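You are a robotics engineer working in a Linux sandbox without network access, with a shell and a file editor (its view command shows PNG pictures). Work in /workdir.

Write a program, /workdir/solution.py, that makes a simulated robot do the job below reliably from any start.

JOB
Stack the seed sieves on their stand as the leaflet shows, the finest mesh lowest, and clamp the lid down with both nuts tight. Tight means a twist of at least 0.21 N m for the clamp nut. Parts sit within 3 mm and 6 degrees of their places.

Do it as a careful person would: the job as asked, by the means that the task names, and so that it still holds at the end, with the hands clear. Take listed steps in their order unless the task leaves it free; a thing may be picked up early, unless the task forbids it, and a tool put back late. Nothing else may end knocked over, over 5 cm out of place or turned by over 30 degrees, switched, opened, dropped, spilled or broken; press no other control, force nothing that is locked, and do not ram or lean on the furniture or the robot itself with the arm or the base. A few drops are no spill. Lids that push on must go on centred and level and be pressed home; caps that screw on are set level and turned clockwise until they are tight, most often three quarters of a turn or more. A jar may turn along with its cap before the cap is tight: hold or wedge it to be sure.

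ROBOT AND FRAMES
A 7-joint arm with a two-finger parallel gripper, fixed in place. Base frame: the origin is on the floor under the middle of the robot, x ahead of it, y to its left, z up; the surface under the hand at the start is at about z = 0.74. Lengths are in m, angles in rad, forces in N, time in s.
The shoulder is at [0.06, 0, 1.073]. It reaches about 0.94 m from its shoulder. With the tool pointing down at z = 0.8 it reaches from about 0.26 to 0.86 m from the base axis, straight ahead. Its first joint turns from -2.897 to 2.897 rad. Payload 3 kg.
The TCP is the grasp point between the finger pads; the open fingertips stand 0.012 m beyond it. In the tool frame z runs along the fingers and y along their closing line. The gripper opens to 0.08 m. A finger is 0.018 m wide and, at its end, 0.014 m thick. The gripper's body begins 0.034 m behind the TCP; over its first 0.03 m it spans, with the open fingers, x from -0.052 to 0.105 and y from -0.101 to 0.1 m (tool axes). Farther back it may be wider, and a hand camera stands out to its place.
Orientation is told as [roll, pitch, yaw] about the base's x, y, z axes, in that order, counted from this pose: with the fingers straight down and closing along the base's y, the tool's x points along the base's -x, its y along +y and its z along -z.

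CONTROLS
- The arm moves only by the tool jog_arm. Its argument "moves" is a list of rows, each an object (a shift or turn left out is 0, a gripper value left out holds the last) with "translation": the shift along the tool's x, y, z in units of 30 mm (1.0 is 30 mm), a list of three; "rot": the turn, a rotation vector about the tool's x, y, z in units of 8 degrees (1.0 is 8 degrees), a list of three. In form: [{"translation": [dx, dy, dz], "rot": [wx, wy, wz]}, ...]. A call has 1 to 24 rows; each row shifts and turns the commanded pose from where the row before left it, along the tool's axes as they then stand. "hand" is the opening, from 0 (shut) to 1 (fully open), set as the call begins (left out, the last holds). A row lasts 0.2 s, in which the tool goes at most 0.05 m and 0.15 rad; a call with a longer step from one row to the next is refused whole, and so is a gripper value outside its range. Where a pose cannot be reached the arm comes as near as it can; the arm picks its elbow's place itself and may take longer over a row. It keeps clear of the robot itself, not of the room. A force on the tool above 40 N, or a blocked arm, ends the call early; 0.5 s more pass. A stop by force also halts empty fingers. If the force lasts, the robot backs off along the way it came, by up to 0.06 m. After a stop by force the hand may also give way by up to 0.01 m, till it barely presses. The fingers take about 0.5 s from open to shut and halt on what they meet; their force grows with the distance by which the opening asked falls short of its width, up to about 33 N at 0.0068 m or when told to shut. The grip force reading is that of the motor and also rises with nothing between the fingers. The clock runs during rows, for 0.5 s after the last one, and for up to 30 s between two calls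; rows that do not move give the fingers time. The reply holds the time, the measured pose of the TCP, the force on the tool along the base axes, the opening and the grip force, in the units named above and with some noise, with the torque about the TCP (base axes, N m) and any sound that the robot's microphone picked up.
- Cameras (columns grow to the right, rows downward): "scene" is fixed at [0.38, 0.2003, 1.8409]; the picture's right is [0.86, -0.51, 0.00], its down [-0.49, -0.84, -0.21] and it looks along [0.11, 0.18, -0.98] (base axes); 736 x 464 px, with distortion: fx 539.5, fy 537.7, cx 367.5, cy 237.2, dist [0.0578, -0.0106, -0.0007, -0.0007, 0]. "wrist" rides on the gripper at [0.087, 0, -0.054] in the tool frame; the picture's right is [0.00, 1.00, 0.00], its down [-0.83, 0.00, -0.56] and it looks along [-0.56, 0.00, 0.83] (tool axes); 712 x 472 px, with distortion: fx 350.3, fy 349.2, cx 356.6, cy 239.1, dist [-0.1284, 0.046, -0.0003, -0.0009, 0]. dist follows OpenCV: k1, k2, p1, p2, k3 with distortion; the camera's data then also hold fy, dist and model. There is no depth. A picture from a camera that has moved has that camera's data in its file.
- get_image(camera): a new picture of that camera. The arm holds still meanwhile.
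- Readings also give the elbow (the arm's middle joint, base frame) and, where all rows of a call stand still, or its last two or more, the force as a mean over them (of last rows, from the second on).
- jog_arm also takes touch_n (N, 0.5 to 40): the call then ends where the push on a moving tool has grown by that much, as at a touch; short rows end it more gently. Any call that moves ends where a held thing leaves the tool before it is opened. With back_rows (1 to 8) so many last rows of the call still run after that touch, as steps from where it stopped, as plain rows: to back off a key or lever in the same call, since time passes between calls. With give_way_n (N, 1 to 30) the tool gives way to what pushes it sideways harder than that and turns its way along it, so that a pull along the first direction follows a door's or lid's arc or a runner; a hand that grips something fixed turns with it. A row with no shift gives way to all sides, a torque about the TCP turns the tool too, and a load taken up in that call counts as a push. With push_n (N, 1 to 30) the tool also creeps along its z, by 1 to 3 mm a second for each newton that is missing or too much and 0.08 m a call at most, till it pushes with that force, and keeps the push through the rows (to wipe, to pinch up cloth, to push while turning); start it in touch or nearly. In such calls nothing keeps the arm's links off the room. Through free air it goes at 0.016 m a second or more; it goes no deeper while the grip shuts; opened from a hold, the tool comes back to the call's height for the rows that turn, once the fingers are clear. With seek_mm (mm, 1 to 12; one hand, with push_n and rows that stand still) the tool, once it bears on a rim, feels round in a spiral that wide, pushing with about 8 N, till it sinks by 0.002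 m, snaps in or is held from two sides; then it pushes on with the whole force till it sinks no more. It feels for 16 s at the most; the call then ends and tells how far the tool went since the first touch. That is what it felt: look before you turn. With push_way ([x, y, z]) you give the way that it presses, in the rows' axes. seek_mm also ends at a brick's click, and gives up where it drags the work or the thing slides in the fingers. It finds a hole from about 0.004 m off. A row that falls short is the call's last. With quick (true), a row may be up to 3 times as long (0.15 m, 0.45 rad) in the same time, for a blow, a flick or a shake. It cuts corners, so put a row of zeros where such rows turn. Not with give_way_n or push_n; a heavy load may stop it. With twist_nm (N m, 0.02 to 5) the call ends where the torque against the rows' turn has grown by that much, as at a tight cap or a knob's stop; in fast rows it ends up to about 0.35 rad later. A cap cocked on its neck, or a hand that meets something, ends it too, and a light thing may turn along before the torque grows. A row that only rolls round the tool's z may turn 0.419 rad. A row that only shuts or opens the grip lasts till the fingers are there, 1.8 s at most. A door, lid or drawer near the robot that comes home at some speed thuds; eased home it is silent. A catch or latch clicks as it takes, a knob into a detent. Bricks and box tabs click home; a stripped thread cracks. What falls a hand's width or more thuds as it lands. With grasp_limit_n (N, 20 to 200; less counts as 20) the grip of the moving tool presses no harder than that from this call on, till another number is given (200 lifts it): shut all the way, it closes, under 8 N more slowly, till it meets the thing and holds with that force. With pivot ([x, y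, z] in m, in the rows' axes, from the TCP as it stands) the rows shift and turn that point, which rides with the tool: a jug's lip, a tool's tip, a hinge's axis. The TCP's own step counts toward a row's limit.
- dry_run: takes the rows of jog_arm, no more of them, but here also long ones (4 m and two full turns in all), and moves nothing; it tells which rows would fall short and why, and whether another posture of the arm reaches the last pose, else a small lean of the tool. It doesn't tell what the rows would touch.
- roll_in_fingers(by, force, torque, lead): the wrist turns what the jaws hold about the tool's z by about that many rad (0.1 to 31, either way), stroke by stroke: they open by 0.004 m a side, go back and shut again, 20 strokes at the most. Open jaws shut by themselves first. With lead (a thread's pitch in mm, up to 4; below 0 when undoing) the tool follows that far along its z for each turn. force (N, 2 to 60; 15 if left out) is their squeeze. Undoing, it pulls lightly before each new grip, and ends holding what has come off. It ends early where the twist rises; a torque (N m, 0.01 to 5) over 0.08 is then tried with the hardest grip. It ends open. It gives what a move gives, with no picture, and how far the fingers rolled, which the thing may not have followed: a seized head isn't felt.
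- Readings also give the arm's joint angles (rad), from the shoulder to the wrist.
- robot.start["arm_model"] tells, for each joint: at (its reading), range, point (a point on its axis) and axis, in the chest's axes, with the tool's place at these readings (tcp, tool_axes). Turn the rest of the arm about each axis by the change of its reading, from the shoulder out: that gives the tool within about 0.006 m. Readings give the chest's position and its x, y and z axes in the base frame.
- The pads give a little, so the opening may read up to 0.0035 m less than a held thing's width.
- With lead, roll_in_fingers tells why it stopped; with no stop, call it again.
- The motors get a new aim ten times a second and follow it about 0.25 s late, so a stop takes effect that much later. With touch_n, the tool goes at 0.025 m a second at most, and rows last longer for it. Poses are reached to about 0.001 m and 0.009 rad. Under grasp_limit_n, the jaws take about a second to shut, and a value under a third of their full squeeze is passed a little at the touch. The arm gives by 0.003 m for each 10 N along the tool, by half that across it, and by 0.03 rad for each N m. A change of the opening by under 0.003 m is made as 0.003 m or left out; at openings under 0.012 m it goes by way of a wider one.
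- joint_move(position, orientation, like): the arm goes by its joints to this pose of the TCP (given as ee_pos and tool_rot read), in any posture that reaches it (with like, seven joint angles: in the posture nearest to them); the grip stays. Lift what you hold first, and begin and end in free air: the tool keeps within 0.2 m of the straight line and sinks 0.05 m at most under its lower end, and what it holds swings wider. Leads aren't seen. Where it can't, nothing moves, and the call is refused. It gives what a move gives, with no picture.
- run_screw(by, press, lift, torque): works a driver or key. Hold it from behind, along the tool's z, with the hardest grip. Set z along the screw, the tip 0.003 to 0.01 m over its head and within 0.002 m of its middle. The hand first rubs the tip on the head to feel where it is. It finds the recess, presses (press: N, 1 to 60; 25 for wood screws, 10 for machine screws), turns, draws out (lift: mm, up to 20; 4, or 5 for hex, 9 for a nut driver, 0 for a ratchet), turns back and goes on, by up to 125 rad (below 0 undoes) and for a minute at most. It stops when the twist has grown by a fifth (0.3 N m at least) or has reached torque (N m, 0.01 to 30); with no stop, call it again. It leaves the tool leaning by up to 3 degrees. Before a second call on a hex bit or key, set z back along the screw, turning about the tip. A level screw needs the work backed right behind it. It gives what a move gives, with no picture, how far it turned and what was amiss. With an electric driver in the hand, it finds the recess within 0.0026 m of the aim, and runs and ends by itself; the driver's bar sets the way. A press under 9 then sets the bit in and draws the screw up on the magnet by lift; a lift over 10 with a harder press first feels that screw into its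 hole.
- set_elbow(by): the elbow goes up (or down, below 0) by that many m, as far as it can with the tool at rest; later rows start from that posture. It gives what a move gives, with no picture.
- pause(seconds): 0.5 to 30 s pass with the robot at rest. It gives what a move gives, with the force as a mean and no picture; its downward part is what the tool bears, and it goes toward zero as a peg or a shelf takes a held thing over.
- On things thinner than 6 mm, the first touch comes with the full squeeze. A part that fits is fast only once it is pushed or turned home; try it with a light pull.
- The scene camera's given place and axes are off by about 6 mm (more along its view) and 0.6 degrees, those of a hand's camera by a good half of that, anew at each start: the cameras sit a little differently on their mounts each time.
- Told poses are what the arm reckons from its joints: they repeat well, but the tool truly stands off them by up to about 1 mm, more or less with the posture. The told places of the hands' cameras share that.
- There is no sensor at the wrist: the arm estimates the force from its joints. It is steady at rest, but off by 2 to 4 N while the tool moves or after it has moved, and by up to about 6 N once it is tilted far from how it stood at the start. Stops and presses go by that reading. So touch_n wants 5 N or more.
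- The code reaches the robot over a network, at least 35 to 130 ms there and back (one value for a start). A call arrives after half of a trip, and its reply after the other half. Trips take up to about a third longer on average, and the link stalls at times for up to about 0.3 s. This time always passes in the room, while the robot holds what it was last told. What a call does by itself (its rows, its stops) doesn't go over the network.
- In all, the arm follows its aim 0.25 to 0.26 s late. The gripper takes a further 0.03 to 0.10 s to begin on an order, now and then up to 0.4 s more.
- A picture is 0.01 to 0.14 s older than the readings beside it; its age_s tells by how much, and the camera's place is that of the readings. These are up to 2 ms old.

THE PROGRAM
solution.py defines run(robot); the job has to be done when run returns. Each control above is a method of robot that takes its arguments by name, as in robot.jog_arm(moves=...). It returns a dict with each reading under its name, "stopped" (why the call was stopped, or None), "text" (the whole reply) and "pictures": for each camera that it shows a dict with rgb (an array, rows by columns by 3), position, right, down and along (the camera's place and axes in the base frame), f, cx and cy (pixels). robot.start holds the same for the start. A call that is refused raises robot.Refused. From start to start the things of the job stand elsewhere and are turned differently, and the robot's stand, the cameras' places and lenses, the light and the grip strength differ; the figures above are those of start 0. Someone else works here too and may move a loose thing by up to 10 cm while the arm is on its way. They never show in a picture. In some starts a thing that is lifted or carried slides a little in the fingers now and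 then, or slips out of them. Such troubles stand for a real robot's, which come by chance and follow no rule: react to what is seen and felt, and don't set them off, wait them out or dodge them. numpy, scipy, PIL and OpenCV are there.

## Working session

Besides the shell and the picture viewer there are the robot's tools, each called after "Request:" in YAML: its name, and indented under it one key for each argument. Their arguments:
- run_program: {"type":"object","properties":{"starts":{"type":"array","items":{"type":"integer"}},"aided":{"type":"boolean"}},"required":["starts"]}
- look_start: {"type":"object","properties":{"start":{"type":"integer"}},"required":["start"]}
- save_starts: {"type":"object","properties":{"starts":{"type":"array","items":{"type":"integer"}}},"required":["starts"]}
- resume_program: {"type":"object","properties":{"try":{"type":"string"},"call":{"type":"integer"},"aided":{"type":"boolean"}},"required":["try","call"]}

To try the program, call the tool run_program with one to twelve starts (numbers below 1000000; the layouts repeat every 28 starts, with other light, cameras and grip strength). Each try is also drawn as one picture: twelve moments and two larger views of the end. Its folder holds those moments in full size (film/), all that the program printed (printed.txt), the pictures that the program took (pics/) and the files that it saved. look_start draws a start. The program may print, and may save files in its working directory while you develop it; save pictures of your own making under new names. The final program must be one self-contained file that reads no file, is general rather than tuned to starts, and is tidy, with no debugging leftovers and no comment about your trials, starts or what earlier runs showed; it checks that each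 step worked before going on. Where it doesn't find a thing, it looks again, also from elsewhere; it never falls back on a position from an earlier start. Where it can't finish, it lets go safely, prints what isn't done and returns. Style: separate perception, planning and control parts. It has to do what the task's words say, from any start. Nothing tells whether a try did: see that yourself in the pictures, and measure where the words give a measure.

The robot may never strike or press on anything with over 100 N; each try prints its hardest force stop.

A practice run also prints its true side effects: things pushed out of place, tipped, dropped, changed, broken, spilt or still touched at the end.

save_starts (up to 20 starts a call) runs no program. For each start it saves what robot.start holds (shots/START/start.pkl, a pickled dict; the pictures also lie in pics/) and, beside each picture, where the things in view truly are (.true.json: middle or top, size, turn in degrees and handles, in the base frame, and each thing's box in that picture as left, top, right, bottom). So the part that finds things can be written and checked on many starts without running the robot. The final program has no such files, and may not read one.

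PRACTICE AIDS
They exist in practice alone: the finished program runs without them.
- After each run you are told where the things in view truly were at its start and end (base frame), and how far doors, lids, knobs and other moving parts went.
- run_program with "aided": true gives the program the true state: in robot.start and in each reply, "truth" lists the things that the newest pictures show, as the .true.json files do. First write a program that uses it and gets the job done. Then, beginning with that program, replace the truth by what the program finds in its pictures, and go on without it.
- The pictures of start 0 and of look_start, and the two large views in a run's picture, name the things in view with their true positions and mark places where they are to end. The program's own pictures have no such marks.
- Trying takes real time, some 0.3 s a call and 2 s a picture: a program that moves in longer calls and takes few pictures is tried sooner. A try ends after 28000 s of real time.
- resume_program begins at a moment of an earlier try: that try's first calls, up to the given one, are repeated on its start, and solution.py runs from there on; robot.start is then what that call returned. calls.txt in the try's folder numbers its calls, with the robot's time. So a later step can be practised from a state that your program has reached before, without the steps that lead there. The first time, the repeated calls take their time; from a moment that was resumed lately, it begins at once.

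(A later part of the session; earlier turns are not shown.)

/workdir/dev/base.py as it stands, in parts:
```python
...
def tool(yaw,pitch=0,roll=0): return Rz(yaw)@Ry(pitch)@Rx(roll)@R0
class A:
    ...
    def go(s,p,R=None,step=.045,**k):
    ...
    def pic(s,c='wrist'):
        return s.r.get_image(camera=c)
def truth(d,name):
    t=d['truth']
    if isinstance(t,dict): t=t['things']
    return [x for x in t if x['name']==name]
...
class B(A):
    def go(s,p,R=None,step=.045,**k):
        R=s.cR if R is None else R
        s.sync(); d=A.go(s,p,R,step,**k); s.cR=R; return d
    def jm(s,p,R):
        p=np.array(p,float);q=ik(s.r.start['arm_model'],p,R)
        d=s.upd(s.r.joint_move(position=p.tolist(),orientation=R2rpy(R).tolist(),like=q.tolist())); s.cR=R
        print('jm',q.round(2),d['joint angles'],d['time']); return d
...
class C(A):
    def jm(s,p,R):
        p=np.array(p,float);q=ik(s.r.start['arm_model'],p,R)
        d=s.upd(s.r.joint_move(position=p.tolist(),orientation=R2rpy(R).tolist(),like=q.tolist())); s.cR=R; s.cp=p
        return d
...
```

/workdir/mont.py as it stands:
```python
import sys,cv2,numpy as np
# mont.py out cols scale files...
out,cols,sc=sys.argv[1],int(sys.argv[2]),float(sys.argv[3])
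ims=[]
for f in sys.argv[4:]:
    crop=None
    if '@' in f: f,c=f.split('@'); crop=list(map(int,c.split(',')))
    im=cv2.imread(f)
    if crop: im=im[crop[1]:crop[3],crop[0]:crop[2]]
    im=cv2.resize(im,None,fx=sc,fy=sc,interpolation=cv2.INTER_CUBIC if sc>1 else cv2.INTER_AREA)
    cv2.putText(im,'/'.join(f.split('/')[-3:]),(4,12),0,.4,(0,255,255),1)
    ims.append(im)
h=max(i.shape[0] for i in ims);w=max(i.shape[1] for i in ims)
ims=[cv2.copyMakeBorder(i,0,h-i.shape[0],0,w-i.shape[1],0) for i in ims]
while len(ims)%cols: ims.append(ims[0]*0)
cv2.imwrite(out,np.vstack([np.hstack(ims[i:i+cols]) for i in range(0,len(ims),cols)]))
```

```bash
cd /workdir && ls data/008/pics/*.png | tr '\n' ' '; cat runs/008_start8/printed.txt | cut -c1-260 | head -60
```

```text
data/008/pics/000_scene.png data/008/pics/000_wrist.png data/008/pics/004_wrist.png data/008/pics/007_wrist.png data/008/pics/010_wrist.png data/008/pics/015_wrist.png data/008/pics/018_wrist.png data/008/pics/021_wrist.png data/008/pics/023_wrist.png data/008/pics/028_wrist.png data/008/pics/031_wrist.png data/008/pics/034_wrist.png data/008/pics/039_wrist.png data/008/pics/042_wrist.png data/008/pics/045_wrist.png data/008/pics/047_wrist.png data/008/pics/052_wrist.png data/008/pics/056_wrist.png data/008/pics/058_wrist.png data/008/pics/064_wrist.png data/008/pics/067_wrist.png data/008/pics/070_wrist.png data/008/pics/072_wrist.png data/008/pics/077_wrist.png data/008/pics/080_wrist.png data/008/pics/082_wrist.png data/008/pics/088_wrist.png data/008/pics/091_wrist.png data/008/pics/093_wrist.png data/008/pics/096_wrist.png data/008/pics/100_wrist.png data/008/pics/104_wrist.png data/008/pics/106_wrist.png data/008/pics/111_wrist.png data/008/pics/115_wrist.png data/008/pics/117_wrist.png data/008/pics/119_wrist.png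 data/008/pics/124_wrist.png data/008/pics/127_wrist.png data/008/pics/129_wrist.png data/008/pics/134_wrist.png data/008/pics/138_wrist.png data/008/pics/140_wrist.png data/008/pics/142_wrist.png data/008/pics/146_wrist.png data/008/pics/150_wrist.png data/008/pics/152_wrist.png data/008/pics/157_wrist.png data/008/pics/160_wrist.png data/008/pics/162_wrist.png data/008/pics/164_wrist.png data/008/pics/169_wrist.png data/008/pics/172_wrist.png data/008/pics/174_wrist.png data/008/pics/179_wrist.png data/008/pics/182_wrist.png data/008/pics/184_wrist.png data/008/pics/187_wrist.png data/008/pics/191_wrist.png data/008/pics/194_wrist.png data/008/pics/196_wrist.png data/008/pics/201_wrist.png data/008/pics/204_wrist.png data/008/pics/206_wrist.png data/008/pics/209_wrist.png data/008/pics/213_wrist.png data/008/pics/216_wrist.png data/008/pics/218_wrist.png data/008/pics/223_wrist.png data/008/pics/226_wrist.png data/008/pics/228_wrist.png data/008/pics/230_wrist.png data/008/pics/234_wrist.png data/008/pics/238_wrist.png data/008/pics/240_wrist.png data/008/pics/244_wrist.png data/008/pics/247_wrist.png catch pan over time=6.2 ee_pos=[0.6632, 0.3888, 0.8086] tool_rot=[-0.002, 0.0, 2.147] ft_force=[-1.2, 0.4, 1.3] torque=[-0.05, -0.2, -0.15] width=0.0201 grasp_force=0.1 stopped=None 
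   TRUE [('catch pan', [0.694, 0.409, 0.76], -78.0, 0), ('sieve stand', [0.598, 0.207, 0.846], -70.0, 0)]
down time=8.4 ee_pos=[0.6633, 0.3892, 0.7689] tool_rot=[-0.002, 0.0, 2.147] ft_force=[-1.0, 0.6, 2.2] torque=[-0.01, -0.21, 0.16] width=0.0201 grasp_force=0.1 stopped=None 
shut time=10.0 ee_pos=[0.6633, 0.3892, 0.7692] tool_rot=[-0.003, 0.0, 2.147] ft_force=[-1.1, 0.9, 2.8] torque=[0.01, -0.25, 0.17] width=0.0041 grasp_force=23.5 stopped=None mean force: [-1.06, 0.8, 2.62]
   TRUE [('catch pan', [0.694, 0.409, 0.76], -78.0, 0), ('sieve stand', [0.598, 0.207, 0.846], -70.0, 0)]
up time=11.4 ee_pos=[0.6628, 0.3891, 0.8191] tool_rot=[0.0, 0.0, 2.147] ft_force=[0.1, 0.1, -0.7] torque=[-0.1, 0.18, 0.0] width=0.0041 grasp_force=23.6 stopped=None 
   TRUE [('catch pan', [0.693, 0.409, 0.81], -78.0, 1), ('sieve stand', [0.598, 0.207, 0.846], -70.0, 0)]
in time=24.8 ee_pos=[0.5661, 0.1907, 0.8005] tool_rot=[-0.004, -0.004, 2.023] ft_force=[-1.1, -1.0, 1.2] torque=[0.08, -0.08, -0.03] width=0.0041 grasp_force=24.0 stopped=None 
   TRUE [('catch pan', [0.598, 0.206, 0.791], -85.0, 1), ('sieve stand', [0.598, 0.207, 0.846], -70.0, 0)]
set time=28.2 ee_pos=[0.5662, 0.1909, 0.7802] tool_rot=[-0.005, -0.004, 2.023] ft_force=[-1.7, 0.1, 3.3] torque=[0.09, -0.06, 0.06] width=0.0041 grasp_force=23.8 stopped=stopped in row 13: the force on the tool changed by as much as was asked; the commanded po
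pause time=29.3 ee_pos=[0.5662, 0.1909, 0.7802] tool_rot=[-0.005, -0.004, 2.023] ft_force=[-1.7, 0.5, 3.2] torque=[0.06, -0.06, 0.06] width=0.0041 grasp_force=23.8 stopped=None mean force: [-1.65, 0.41, 3.11]
   TRUE [('catch pan', [0.599, 0.207, 0.771], -85.0, 0), ('sieve stand', [0.598, 0.207, 0.846], -70.0, 0)]
open time=30.7 ee_pos=[0.5657, 0.1907, 0.7802] tool_rot=[-0.002, 0.005, 2.023] ft_force=[-1.7, 0.6, 1.4] torque=[0.03, -0.05, 0.1] width=0.0163 grasp_force=0.1 stopped=None mean force: [-1.51, 0.44, 1.78]
   TRUE [('catch pan', [0.599, 0.206, 0.771], -85.0, 0), ('sieve stand', [0.598, 0.207, 0.846], -70.0, 0)]
   TRUE [('catch pan', [0.599, 0.206, 0.771], -85.0, 0), ('sieve stand', [0.598, 0.207, 0.846], -70.0, 0)]
blue sieve over time=37.2 ee_pos=[0.52, 0.5636, 0.8089] tool_rot=[0.002, 0.0, 2.459] ft_force=[-1.0, 1.8, 1.8] torque=[-0.13, -0.06, -0.03] width=0.0201 grasp_force=0.0 stopped=None 
   TRUE [('blue sieve', [0.543, 0.592, 0.76], -78.0, 0), ('sieve stand', [0.598, 0.207, 0.846], -70.0, 0)]
down time=39.4 ee_pos=[0.5202, 0.5638, 0.7686] tool_rot=[0.002, 0.0, 2.459] ft_force=[-1.0, 1.2, 1.8] torque=[-0.14, -0.16, -0.03] width=0.0201 grasp_force=0.1 stopped=None 
shut time=41.0 ee_pos=[0.5203, 0.5639, 0.7691] tool_rot=[0.0, 0.0, 2.459] ft_force=[-1.0, 0.7, 2.3] torque=[-0.11, -0.18, -0.05] width=0.0037 grasp_force=23.9 stopped=None mean force: [-0.95, 0.76, 2.25]
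   TRUE [('blue sieve', [0.543, 0.592, 0.76], -79.0, 1), ('sieve stand', [0.598, 0.207, 0.846], -70.0, 0)]
up time=42.4 ee_pos=[0.5198, 0.5637, 0.8193] tool_rot=[0.003, 0.0, 2.459] ft_force=[-0.5, 0.7, 1.2] torque=[-0.14, -0.02, 0.01] width=0.0037 grasp_force=23.9 stopped=None 
   TRUE [('blue sieve', [0.543, 0.591, 0.81], -79.0, 1), ('sieve stand', [0.598, 0.207, 0.846], -70.0, 0)]
in time=54.9 ee_pos=[0.5655, 0.1907, 0.8241] tool_rot=[0.0, -0.002, 2.019] ft_force=[-0.6, 0.8, 1.8] torque=[0.0, -0.14, -0.06] width=0.0037 grasp_force=24.1 stopped=None 
   TRUE [('blue sieve', [0.598, 0.206, 0.815], -104.0, 1), ('sieve stand', [0.598, 0.207, 0.846], -70.0, 0)]
set time=58.3 ee_pos=[0.5662, 0.1911, 0.8034] tool_rot=[-0.009, 0.0, 2.02] ft_force=[-1.6, 0.1, 2.1] torque=[0.04, -0.15, 0.0] width=0.0037 grasp_force=23.2 stopped=stopped in row 13: the force on the tool changed by as much as was asked; the commanded pose no
pause time=59.4 ee_pos=[0.5662, 0.191, 0.8038] tool_rot=[-0.004, -0.003, 2.02] ft_force=[-1.7, 0.1, 2.4] torque=[0.05, -0.22, -0.15] width=0.0037 grasp_force=23.9 stopped=None mean force: [-1.68, 0.23, 2.36]
   TRUE [('blue sieve', [0.599, 0.206, 0.795], -104.0, 0), ('sieve stand', [0.598, 0.207, 0.846], -70.0, 0)]
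open time=60.6 ee_pos=[0.5657, 0.1906, 0.8032] tool_rot=[-0.004, -0.003, 2.02] ft_force=[-0.7, 0.5, 1.7] torque=[0.04, -0.12, -0.02] width=0.0156 grasp_force=0.0 stopped=None mean force: [-1.03, 0.42, 1.95]
   TRUE [('blue sieve', [0.599, 0.206, 0.795], -104.0, 0), ('sieve stand', [0.598, 0.207, 0.846], -70.0, 0)]
   TRUE [('blue sieve', [0.599, 0.206, 0.795], -104.0, 0), ('sieve stand', [0.598, 0.207, 0.846], -70.0, 0)]
green sieve over time=67.5 ee_pos=[0.6442, 0.4886, 0.8088] tool_rot=[-0.002, 0.003, 2.263] ft_force=[-0.9, 1.1, 0.6] torque=[-0.04, -0.03, -0.05] width=0.0197 grasp_force=0.0 stopped=None 
   TRUE [('green sieve', [0.672, 0.512, 0.76], -78.0, 0), ('sieve stand', [0.598, 0.207, 0.846], -70.0, 0)]
down time=69.7 ee_pos=[0.6441, 0.4886, 0.7694] tool_rot=[-0.002, 0.003, 2.263] ft_force=[-2.1, 0.6, 1.5] torque=[0.01, -0.17, -0.05] width=0.0197 grasp_force=0.1 stopped=None 
shut time=71.2 ee_pos=[0.6442, 0.4886, 0.7695] tool_rot=[-0.002, 0.003, 2.263] ft_force=[-2.3, -0.1, 1.8] torque=[0.06, -0.21, -0.05] width=0.0041 grasp_force=24.4 stopped=None mean force: [-2.11, 0.3, 1.45]
   TRUE [('green sieve', [0.672, 0.512, 0.76], -77.0, 0), ('sieve stand', [0.598, 0.207, 0.846], -70.0, 0)]
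up time=72.6 ee_pos=[0.6436, 0.4886, 0.8192] tool_rot=[-0.002, 0.003, 2.263] ft_force=[-2.0, 0.6, -0.1] torque=[-0.01, 0.01, -0.04] width=0.0037 grasp_force=24.3 stopped=None 
   TRUE [('green sieve', [0.671, 0.512, 0.809], -78.0, 0), ('sieve stand', [0.598, 0.207, 0.846], -70.0, 0)]
in time=84.7 ee_pos=[0.5657, 0.1906, 0.848] tool_rot=[-0.003, 0.004, 2.023] ft_force=[-0.7, -0.1, 2.3] torque=[0.07, -0.04, 0.16] width=0.0034 grasp_force=24.1 stopped=None 
   TRUE [('green sieve', [0.598, 0.207, 0.837], -95.0, 0), ('sieve stand', [0.598, 0.207, 0.846], -70.0, 0)]
set time=88.0 ee_pos=[0.5662, 0.191, 0.8302] tool_rot=[-0.003, 0.004, 2.023] ft_force=[-1.4, -1.0, 3.6] torque=[0.21, 0.18, 0.04] width=0.0034 grasp_force=24.2 stopped=stopped in row 13: the force on the tool changed by as much as was asked; the commanded pose
pause time=89.0 ee_pos=[0.5662, 0.191, 0.8302] tool_rot=[-0.003, 0.004, 2.023] ft_force=[-1.0, -0.9, 2.4] torque=[0.2, 0.17, 0.03] width=0.0034 grasp_force=23.4 stopped=None mean force: [-1.05, -0.96, 2.54]
   TRUE [('green sieve', [0.598, 0.207, 0.819], -95.0, 0), ('sieve stand', [0.598, 0.207, 0.846], -70.0, 0)]
open time=90.4 ee_pos=[0.5662, 0.191, 0.8302] tool_rot=[-0.003, 0.004, 2.023] ft_force=[-1.1, -1.0, 2.1] torque=[0.21, 0.15, 0.03] width=0.0163 grasp_force=0.1 stopped=None mean force: [-0.97, -1.01, 2.23]
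   TRUE [('green sieve', [0.598, 0.207, 0.819], -95.0, 0), ('sieve stand', [0.598, 0.207, 0.846], -70.0, 0)]
   TRUE [('green sieve', [0.598, 0.207, 0.819], -95.0, 0), ('sieve stand', [0.598, 0.207, 0.846], -70.0, 0)]
yellow sieve over time=96.4 ee_pos=[0.5599, 0.3388, 0.8336] tool_rot=[0.021, 0.009, 3.007] ft_force=[-0.1, 1.4, 1.7] torque=[0.05, -0.08, 0.06] width=0.0204 grasp_force=0.0 stopped=stopped in row 5: the force on the tool passed its limit at 339 N (the readings
   TRUE [('yellow sieve', [0.565, 0.375, 0.76], 41.0, 0), ('sieve stand', [0.598, 0.207, 0.846], -70.0, 0)]
down time=97.4 ee_pos=[0.56, 0.3392, 0.8345] tool_rot=[0.01, 0.003, 3.009] ft_force=[-2.1, 0.4, 1.8] torque=[-0.16, -0.04, -0.24] width=0.0204 grasp_force=0.0 stopped=stopped in row 1: the force on the tool changed by as much as was asked; the commanded pose n
shut time=99.0 ee_pos=[0.56, 0.3392, 0.8345] tool_rot=[0.01, 0.003, 3.009] ft_force=[-0.8, 0.3, 0.9] torque=[-0.09, 0.13, -0.17] width=0.0 grasp_force=17.3 stopped=None mean force: [-0.92, 0.3, 0.9] | stops so far: 1, the hardest at 339 N
   TRUE [('yellow sieve', [0.565, 0.375, 0.76], 41.0, 0), ('sieve stand', [0.598, 0.207, 0.846], -70.0, 0)]
up time=100.0 ee_pos=[0.5618, 0.3382, 0.8328] tool_rot=[0.023, 0.028, 3.0] ft_force=[-6.9, -4.2, 29.3] torque=[-1.35, -0.68, -0.38] width=0.0 grasp_force=18.1 stopped=None stops so far: 1, the hardest at 339 N
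   TRUE [('yellow sieve', [0.565, 0.375, 0.76], 41.0, 0), ('sieve stand', [0.598, 0.207, 0.846], -70.0, 0)]
in time=110.3 ee_pos=[0.5656, 0.1911, 0.8724] tool_rot=[-0.002, 0.003, 2.024] ft_force=[-0.6, 1.1, 2.5] torque=[0.02, -0.05, 0.02] width=0.0 grasp_force=17.1 stopped=None stops so far: 1, the hardest at 339 N
   TRUE [('yellow sieve', [0.565, 0.375, 0.76], 41.0, 0), ('sieve stand', [0.598, 0.207, 0.846], -70.0, 0)]
set time=113.5 ee_pos=[0.5656, 0.1909, 0.8485] tool_rot=[-0.002, 0.003, 2.024] ft_force=[-0.7, 0.7, 2.2] torque=[0.01, 0.01, -0.04] width=0.0 grasp_force=17.1 stopped=None stops so far: 1, the hardest at 339 N
pause time=114.5 ee_pos=[0.5657, 0.191, 0.8487] tool_rot=[-0.002, 0.003, 2.024] ft_force=[-0.8, 0.8, 2.3] torque=[0.0, 0.0, -0.04] width=0.0 grasp_force=17.4 stopped=None mean force: [-0.77, 0.78, 2.22] | stops so far: 1, the hardest at 339 N
   TRUE [('yellow sieve', [0.565, 0.375, 0.76], 41.0, 0), ('sieve stand', [0.598, 0.207, 0.846], -70.0, 0)]
open time=115.9 ee_pos=[0.5657, 0.191, 0.8486] tool_rot=[-0.002, 0.003, 2.024] ft_force=[-0.7, 0.7, 2.2] torque=[0.02, 0.01, -0.04] width=0.016 grasp_force=0.1 stopped=None mean force: [-0.76, 0.79, 2.2] | stops so far: 1, the hardest at 339 N
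   TRUE [('yellow sieve', [0.565, 0.375, 0.76], 41.0, 0), ('sieve stand', [0.598, 0.207, 0.846], -70.0, 0)]
   TRUE [('yellow sieve', [0.565, 0.375, 0.76], 41.0, 0), ('sieve stand', [0.598, 0.207, 0.846], -70.0, 0)]
```

```bash
cd /workdir && F=($(ls data/008/pics/*wrist.png)); python mont.py v/m.png 3 0.7 ${F[@]:1:7} ${F[@]:8:5}
```

```text
(no output)
```

View /workdir/v/m.png

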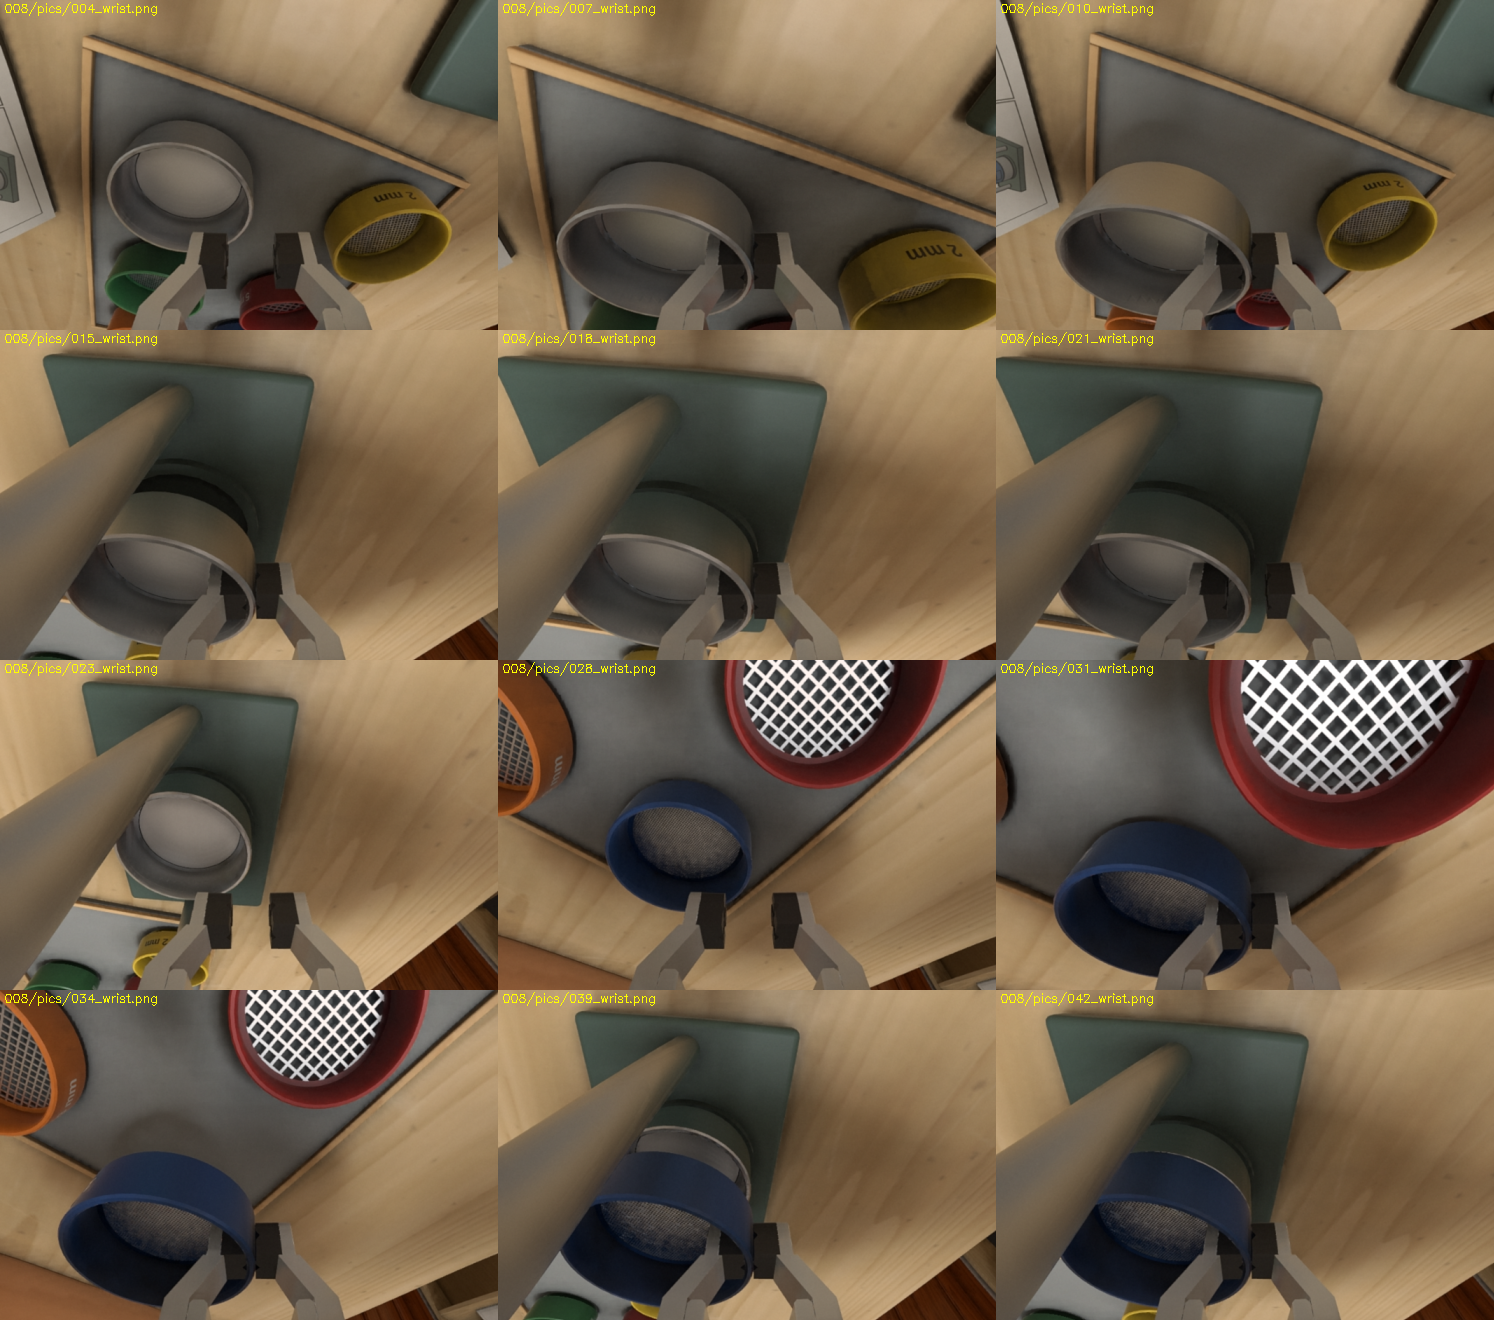

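```bash
cd /workdir && P=data/008/pics; python mont.py v/m.png 3 0.7 $P/146_wrist.png $P/152_wrist.png $P/157_wrist.png $P/169_wrist.png $P/174_wrist.png $P/179_wrist.png $P/191_wrist.png $P/196_wrist.png $P/201_wrist.png $P/234_wrist.png $P/240_wrist.png $P/244_wrist.png
```

```text
(no output)
```

View /workdir/v/m.png

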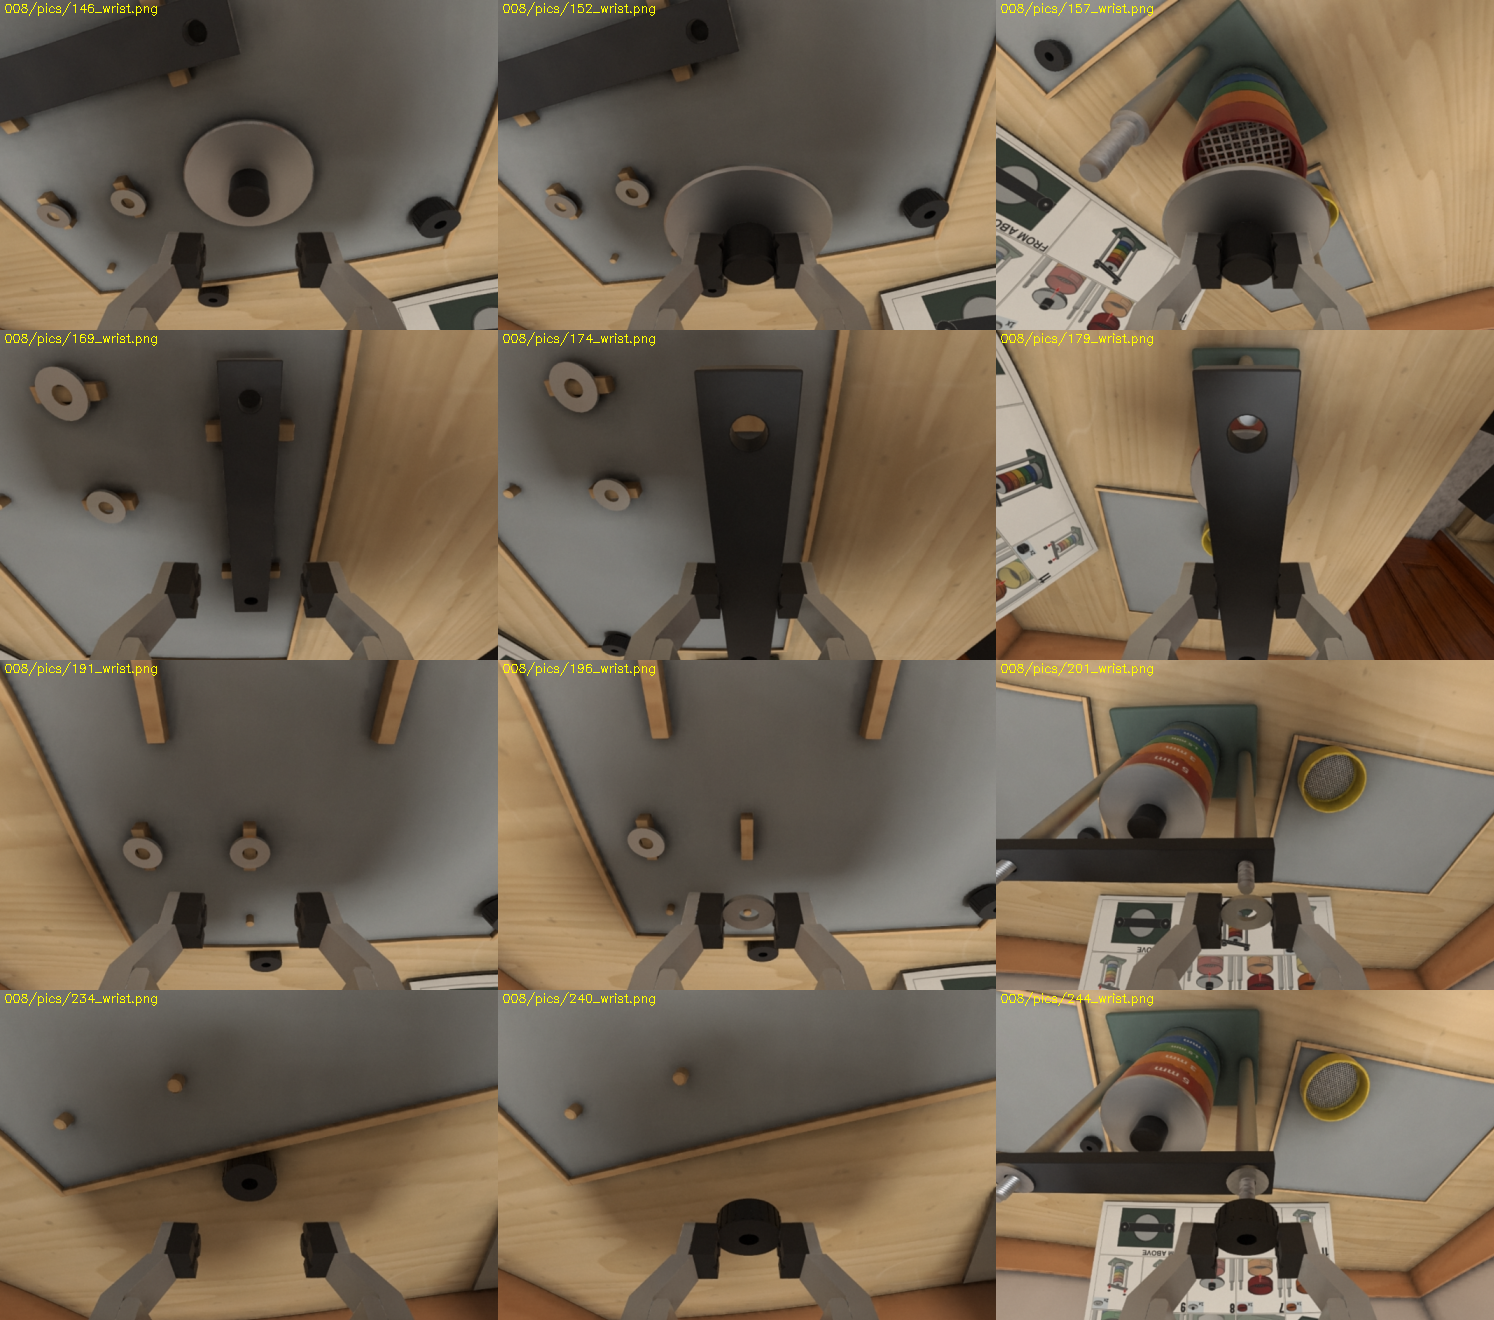

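```bash
cd /workdir && python mont.py v/m.png 4 3 $(for s in 0 3 8 13; do echo shots/$s/pics/000_wrist.png@120,325,250,465 shots/$s/pics/000_wrist.png@470,325,600,465; done); python mont.py v/n.png 5 0.42 $(for s in $(seq 0 27); do echo shots/$s/pics/000_wrist.png; done)
```

```text
(no output)
```

View /workdir/v/m.png

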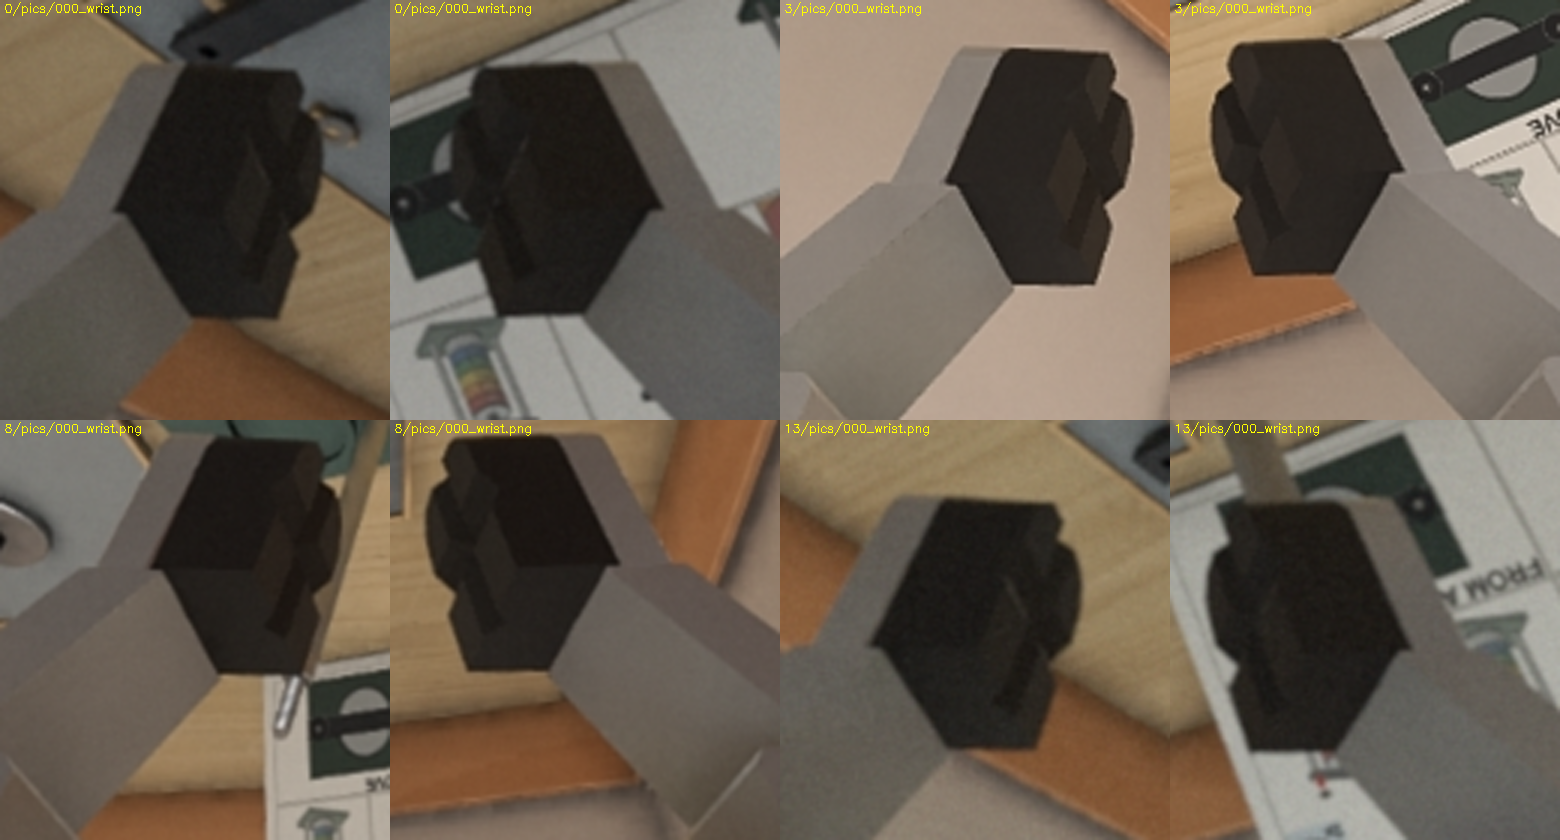

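View /workdir/v/n.png

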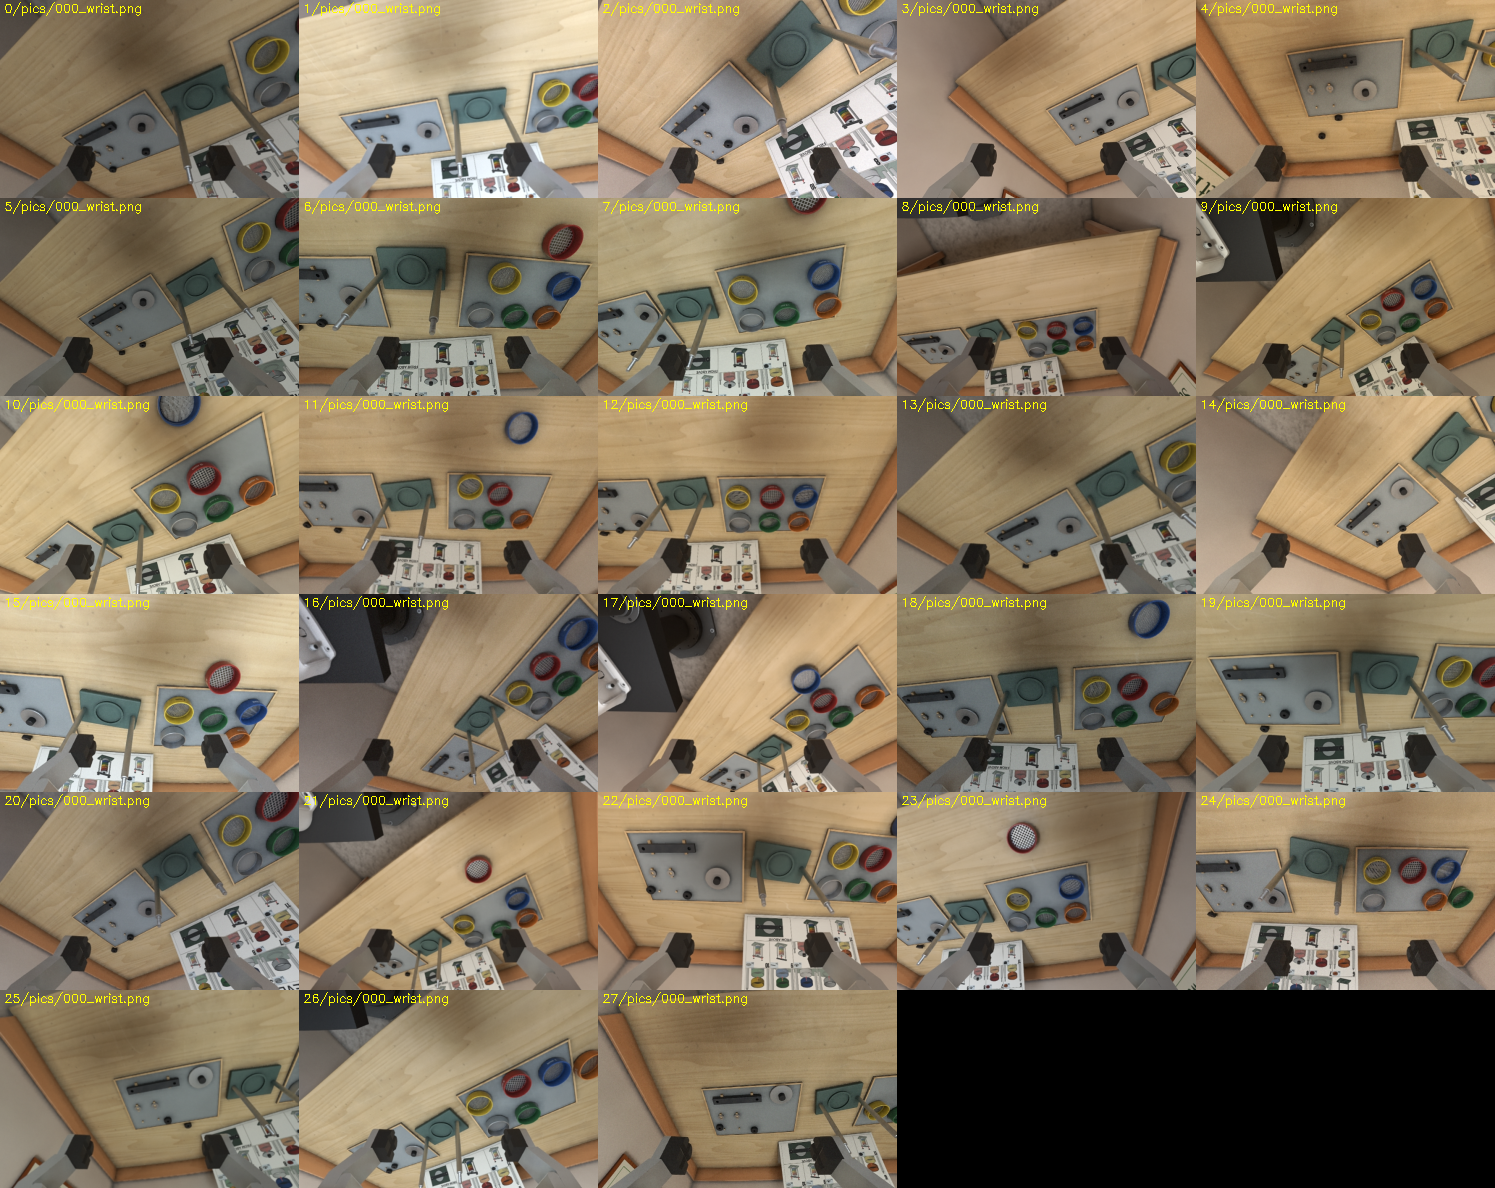

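```bash
cd /workdir && python - <<'E'
import pickle,json,numpy as np
for s in range(28):
    d=pickle.load(open(f'shots/{s}/start.pkl','rb'))
    t=json.load(open(f'shots/{s}/pics/000_scene.true.json'))['things']+json.load(open(f'shots/{s}/pics/000_wrist.true.json'))['things']
    c=t[0]['centre'];p=d['ee_pos']
    az=lambda p:np.degrees(np.arctan2(p[1],p[0]-.06)); r=lambda p:np.hypot(p[1],p[0]-.06)
    P=[x['centre'] for x in t if 'tray' not in x['name'] and 'leaf' not in x['name']]
    print(s,f"ee r{r(p):.2f} z{p[2]:.2f} az{az(p):.0f} rot{d['tool_rot']} stand r{r(c):.2f} az{az(c):.0f}  parts az {min(map(az,P))-az(c):.0f}..{max(map(az,P))-az(c):.0f} r {min(map(r,P)):.2f}..{max(map(r,P)):.2f}",{x['name'] for x in t}-{'sieve stand','catch pan','blue sieve','green sieve','yellow sieve','orange sieve','red sieve','sieve lid','clamp bar','steel washer','clamp nut','clamp parts tray'},[(x['name'],x['tilt']) for x in t[:14] if x['tilt']])
E
```

```text
0 ee r0.45 z1.01 az39 rot[0.0, 0.0, 0.004] stand r0.61 az41  parts az -34..30 r 0.61..0.84 set() []
1 ee r0.43 z1.04 az11 rot[0.0, 0.0, 0.0] stand r0.61 az16  parts az -31..34 r 0.61..0.85 set() []
2 ee r0.51 z1.02 az44 rot[-0.002, 0.0, 0.0] stand r0.57 az50  parts az -36..38 r 0.55..0.82 {'sieve tray', 'sieve leaflet'} [('clamp nut', 19)]
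3 ee r0.44 z1.10 az-5 rot[0.0, 0.0, 0.0] stand r0.63 az37  parts az -32..31 r 0.63..0.84 set() []
4 ee r0.46 z1.10 az-17 rot[0.0, 0.0, 0.0] stand r0.47 az16  parts az -38..39 r 0.47..0.84 set() [('clamp nut', 18)]
5 ee r0.40 z1.10 az42 rot[0.0, 0.0, 0.0] stand r0.60 az44  parts az -35..33 r 0.55..0.82 set() [('clamp nut', 18)]
6 ee r0.43 z1.02 az8 rot[0.0, 0.0, 0.0] stand r0.47 az-4  parts az -33..42 r 0.47..0.83 {'sieve tray', 'sieve leaflet'} []
7 ee r0.44 z1.04 az46 rot[-0.001, 0.0, 0.002] stand r0.51 az16  parts az -36..49 r 0.48..0.76 {'sieve tray'} []
8 ee r0.48 z1.11 az70 rot[0.0, -0.002, 0.003] stand r0.58 az21  parts az -35..30 r 0.58..0.85 set() []
9 ee r0.44 z1.11 az92 rot[0.0, 0.0, 0.0] stand r0.52 az48  parts az -37..32 r 0.52..0.81 set() []
10 ee r0.53 z1.01 az63 rot[0.0, 0.0, -0.002] stand r0.63 az38  parts az -33..36 r 0.55..0.82 {'sieve tray'} [('clamp nut', 19)]
11 ee r0.44 z1.09 az41 rot[0.0, 0.0, 0.002] stand r0.53 az18  parts az -41..40 r 0.49..0.82 {'sieve tray'} []
12 ee r0.41 z1.08 az41 rot[0.0, -0.002, 0.003] stand r0.49 az8  parts az -38..35 r 0.49..0.76 {'sieve tray'} [('clamp nut', 17)]
13 ee r0.35 z1.04 az27 rot[0.0, -0.002, -0.004] stand r0.53 az39  parts az -35..38 r 0.50..0.83 set() [('clamp nut', 17)]
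14 ee r0.37 z1.10 az30 rot[0.0, 0.0, 0.0] stand r0.58 az54  parts az -33..29 r 0.58..0.82 set() []
15 ee r0.39 z1.00 az14 rot[0.0, 0.0, 0.0] stand r0.55 az-2  parts az -36..36 r 0.52..0.76 {'sieve tray'} [('red sieve', 3), ('clamp nut', 17)]
16 ee r0.42 z1.08 az95 rot[0.0, 0.0, 0.0] stand r0.58 az65  parts az -33..29 r 0.58..0.85 set() []
17 ee r0.48 z1.05 az106 rot[0.0, 0.0, 0.0] stand r0.62 az61  parts az -34..32 r 0.60..0.84 set() [('blue sieve', 3), ('clamp nut', 18)]
18 ee r0.43 z1.04 az31 rot[0.0, 0.0, 0.0] stand r0.53 az20  parts az -37..35 r 0.53..0.81 {'sieve tray'} []
19 ee r0.42 z1.03 az-12 rot[0.0, -0.002, 0.002] stand r0.50 az1  parts az -35..39 r 0.50..0.78 set() []
20 ee r0.45 z1.10 az35 rot[-0.002, 0.0, 0.0] stand r0.56 az36  parts az -31..35 r 0.56..0.88 set() []
21 ee r0.43 z1.09 az78 rot[0.0, 0.0, 0.0] stand r0.64 az32  parts az -31..38 r 0.54..0.87 set() []
22 ee r0.46 z1.09 az-14 rot[0.0, 0.002, 0.002] stand r0.53 az-2  parts az -34..40 r 0.51..0.76 set() [('blue sieve', 3)]
23 ee r0.48 z1.09 az58 rot[-0.002, 0.002, -0.004] stand r0.54 az13  parts az -35..40 r 0.43..0.78 {'sieve tray'} [('clamp nut', 21)]
24 ee r0.41 z1.09 az1 rot[-0.002, 0.0, 0.0] stand r0.49 az-9  parts az -30..42 r 0.49..0.88 {'sieve tray'} [('green sieve', 3), ('clamp nut', 20)]
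25 ee r0.46 z1.08 az-31 rot[0.0, 0.0, 0.0] stand r0.55 az10  parts az -34..39 r 0.52..0.74 set() []
26 ee r0.45 z1.04 az74 rot[0.0, 0.0, 0.0] stand r0.60 az43  parts az -35..34 r 0.58..0.84 {'sieve tray'} [('orange sieve', 3)]
27 ee r0.37 z1.10 az-40 rot[0.0, 0.0, 0.0] stand r0.51 az8  parts az -39..37 r 0.50..0.81 set() []
```

```bash
cd /workdir && cat > dev/e8.py <<'E'
import json
def run(robot):
    a=C(robot)
    c=np.array(truth(robot.start,'sieve stand')[0]['centre']); az=np.arctan2(c[1],c[0]-.06); r0=np.hypot(c[1],c[0]-.06)
    T=[robot.start['truth']]
    p=a.p.copy(); p[2]=1.12; a.go(p)
    for da,r,z,y in ((0,r0-.08,1.06,0),(-.2,.64,1.06,-1.2),(-.42,.66,1.04,0),(.42,.62,1.04,0),(.2,.64,1.06,1.5),(0,r0,1.06,1.5),(0,r0,1.06,2.9)):
        A_=az+da
        a.jm([.06+r*np.cos(A_),r*np.sin(A_),z+.03],tool(A_+y)); a.go([.06+r*np.cos(A_),r*np.sin(A_),z])
        T.append(a.pic()['truth'])
    json.dump(T,open('truth.json','w'))
E
cat dev/base.py dev/e8.py > solution.py
```

```text
(no output)
```

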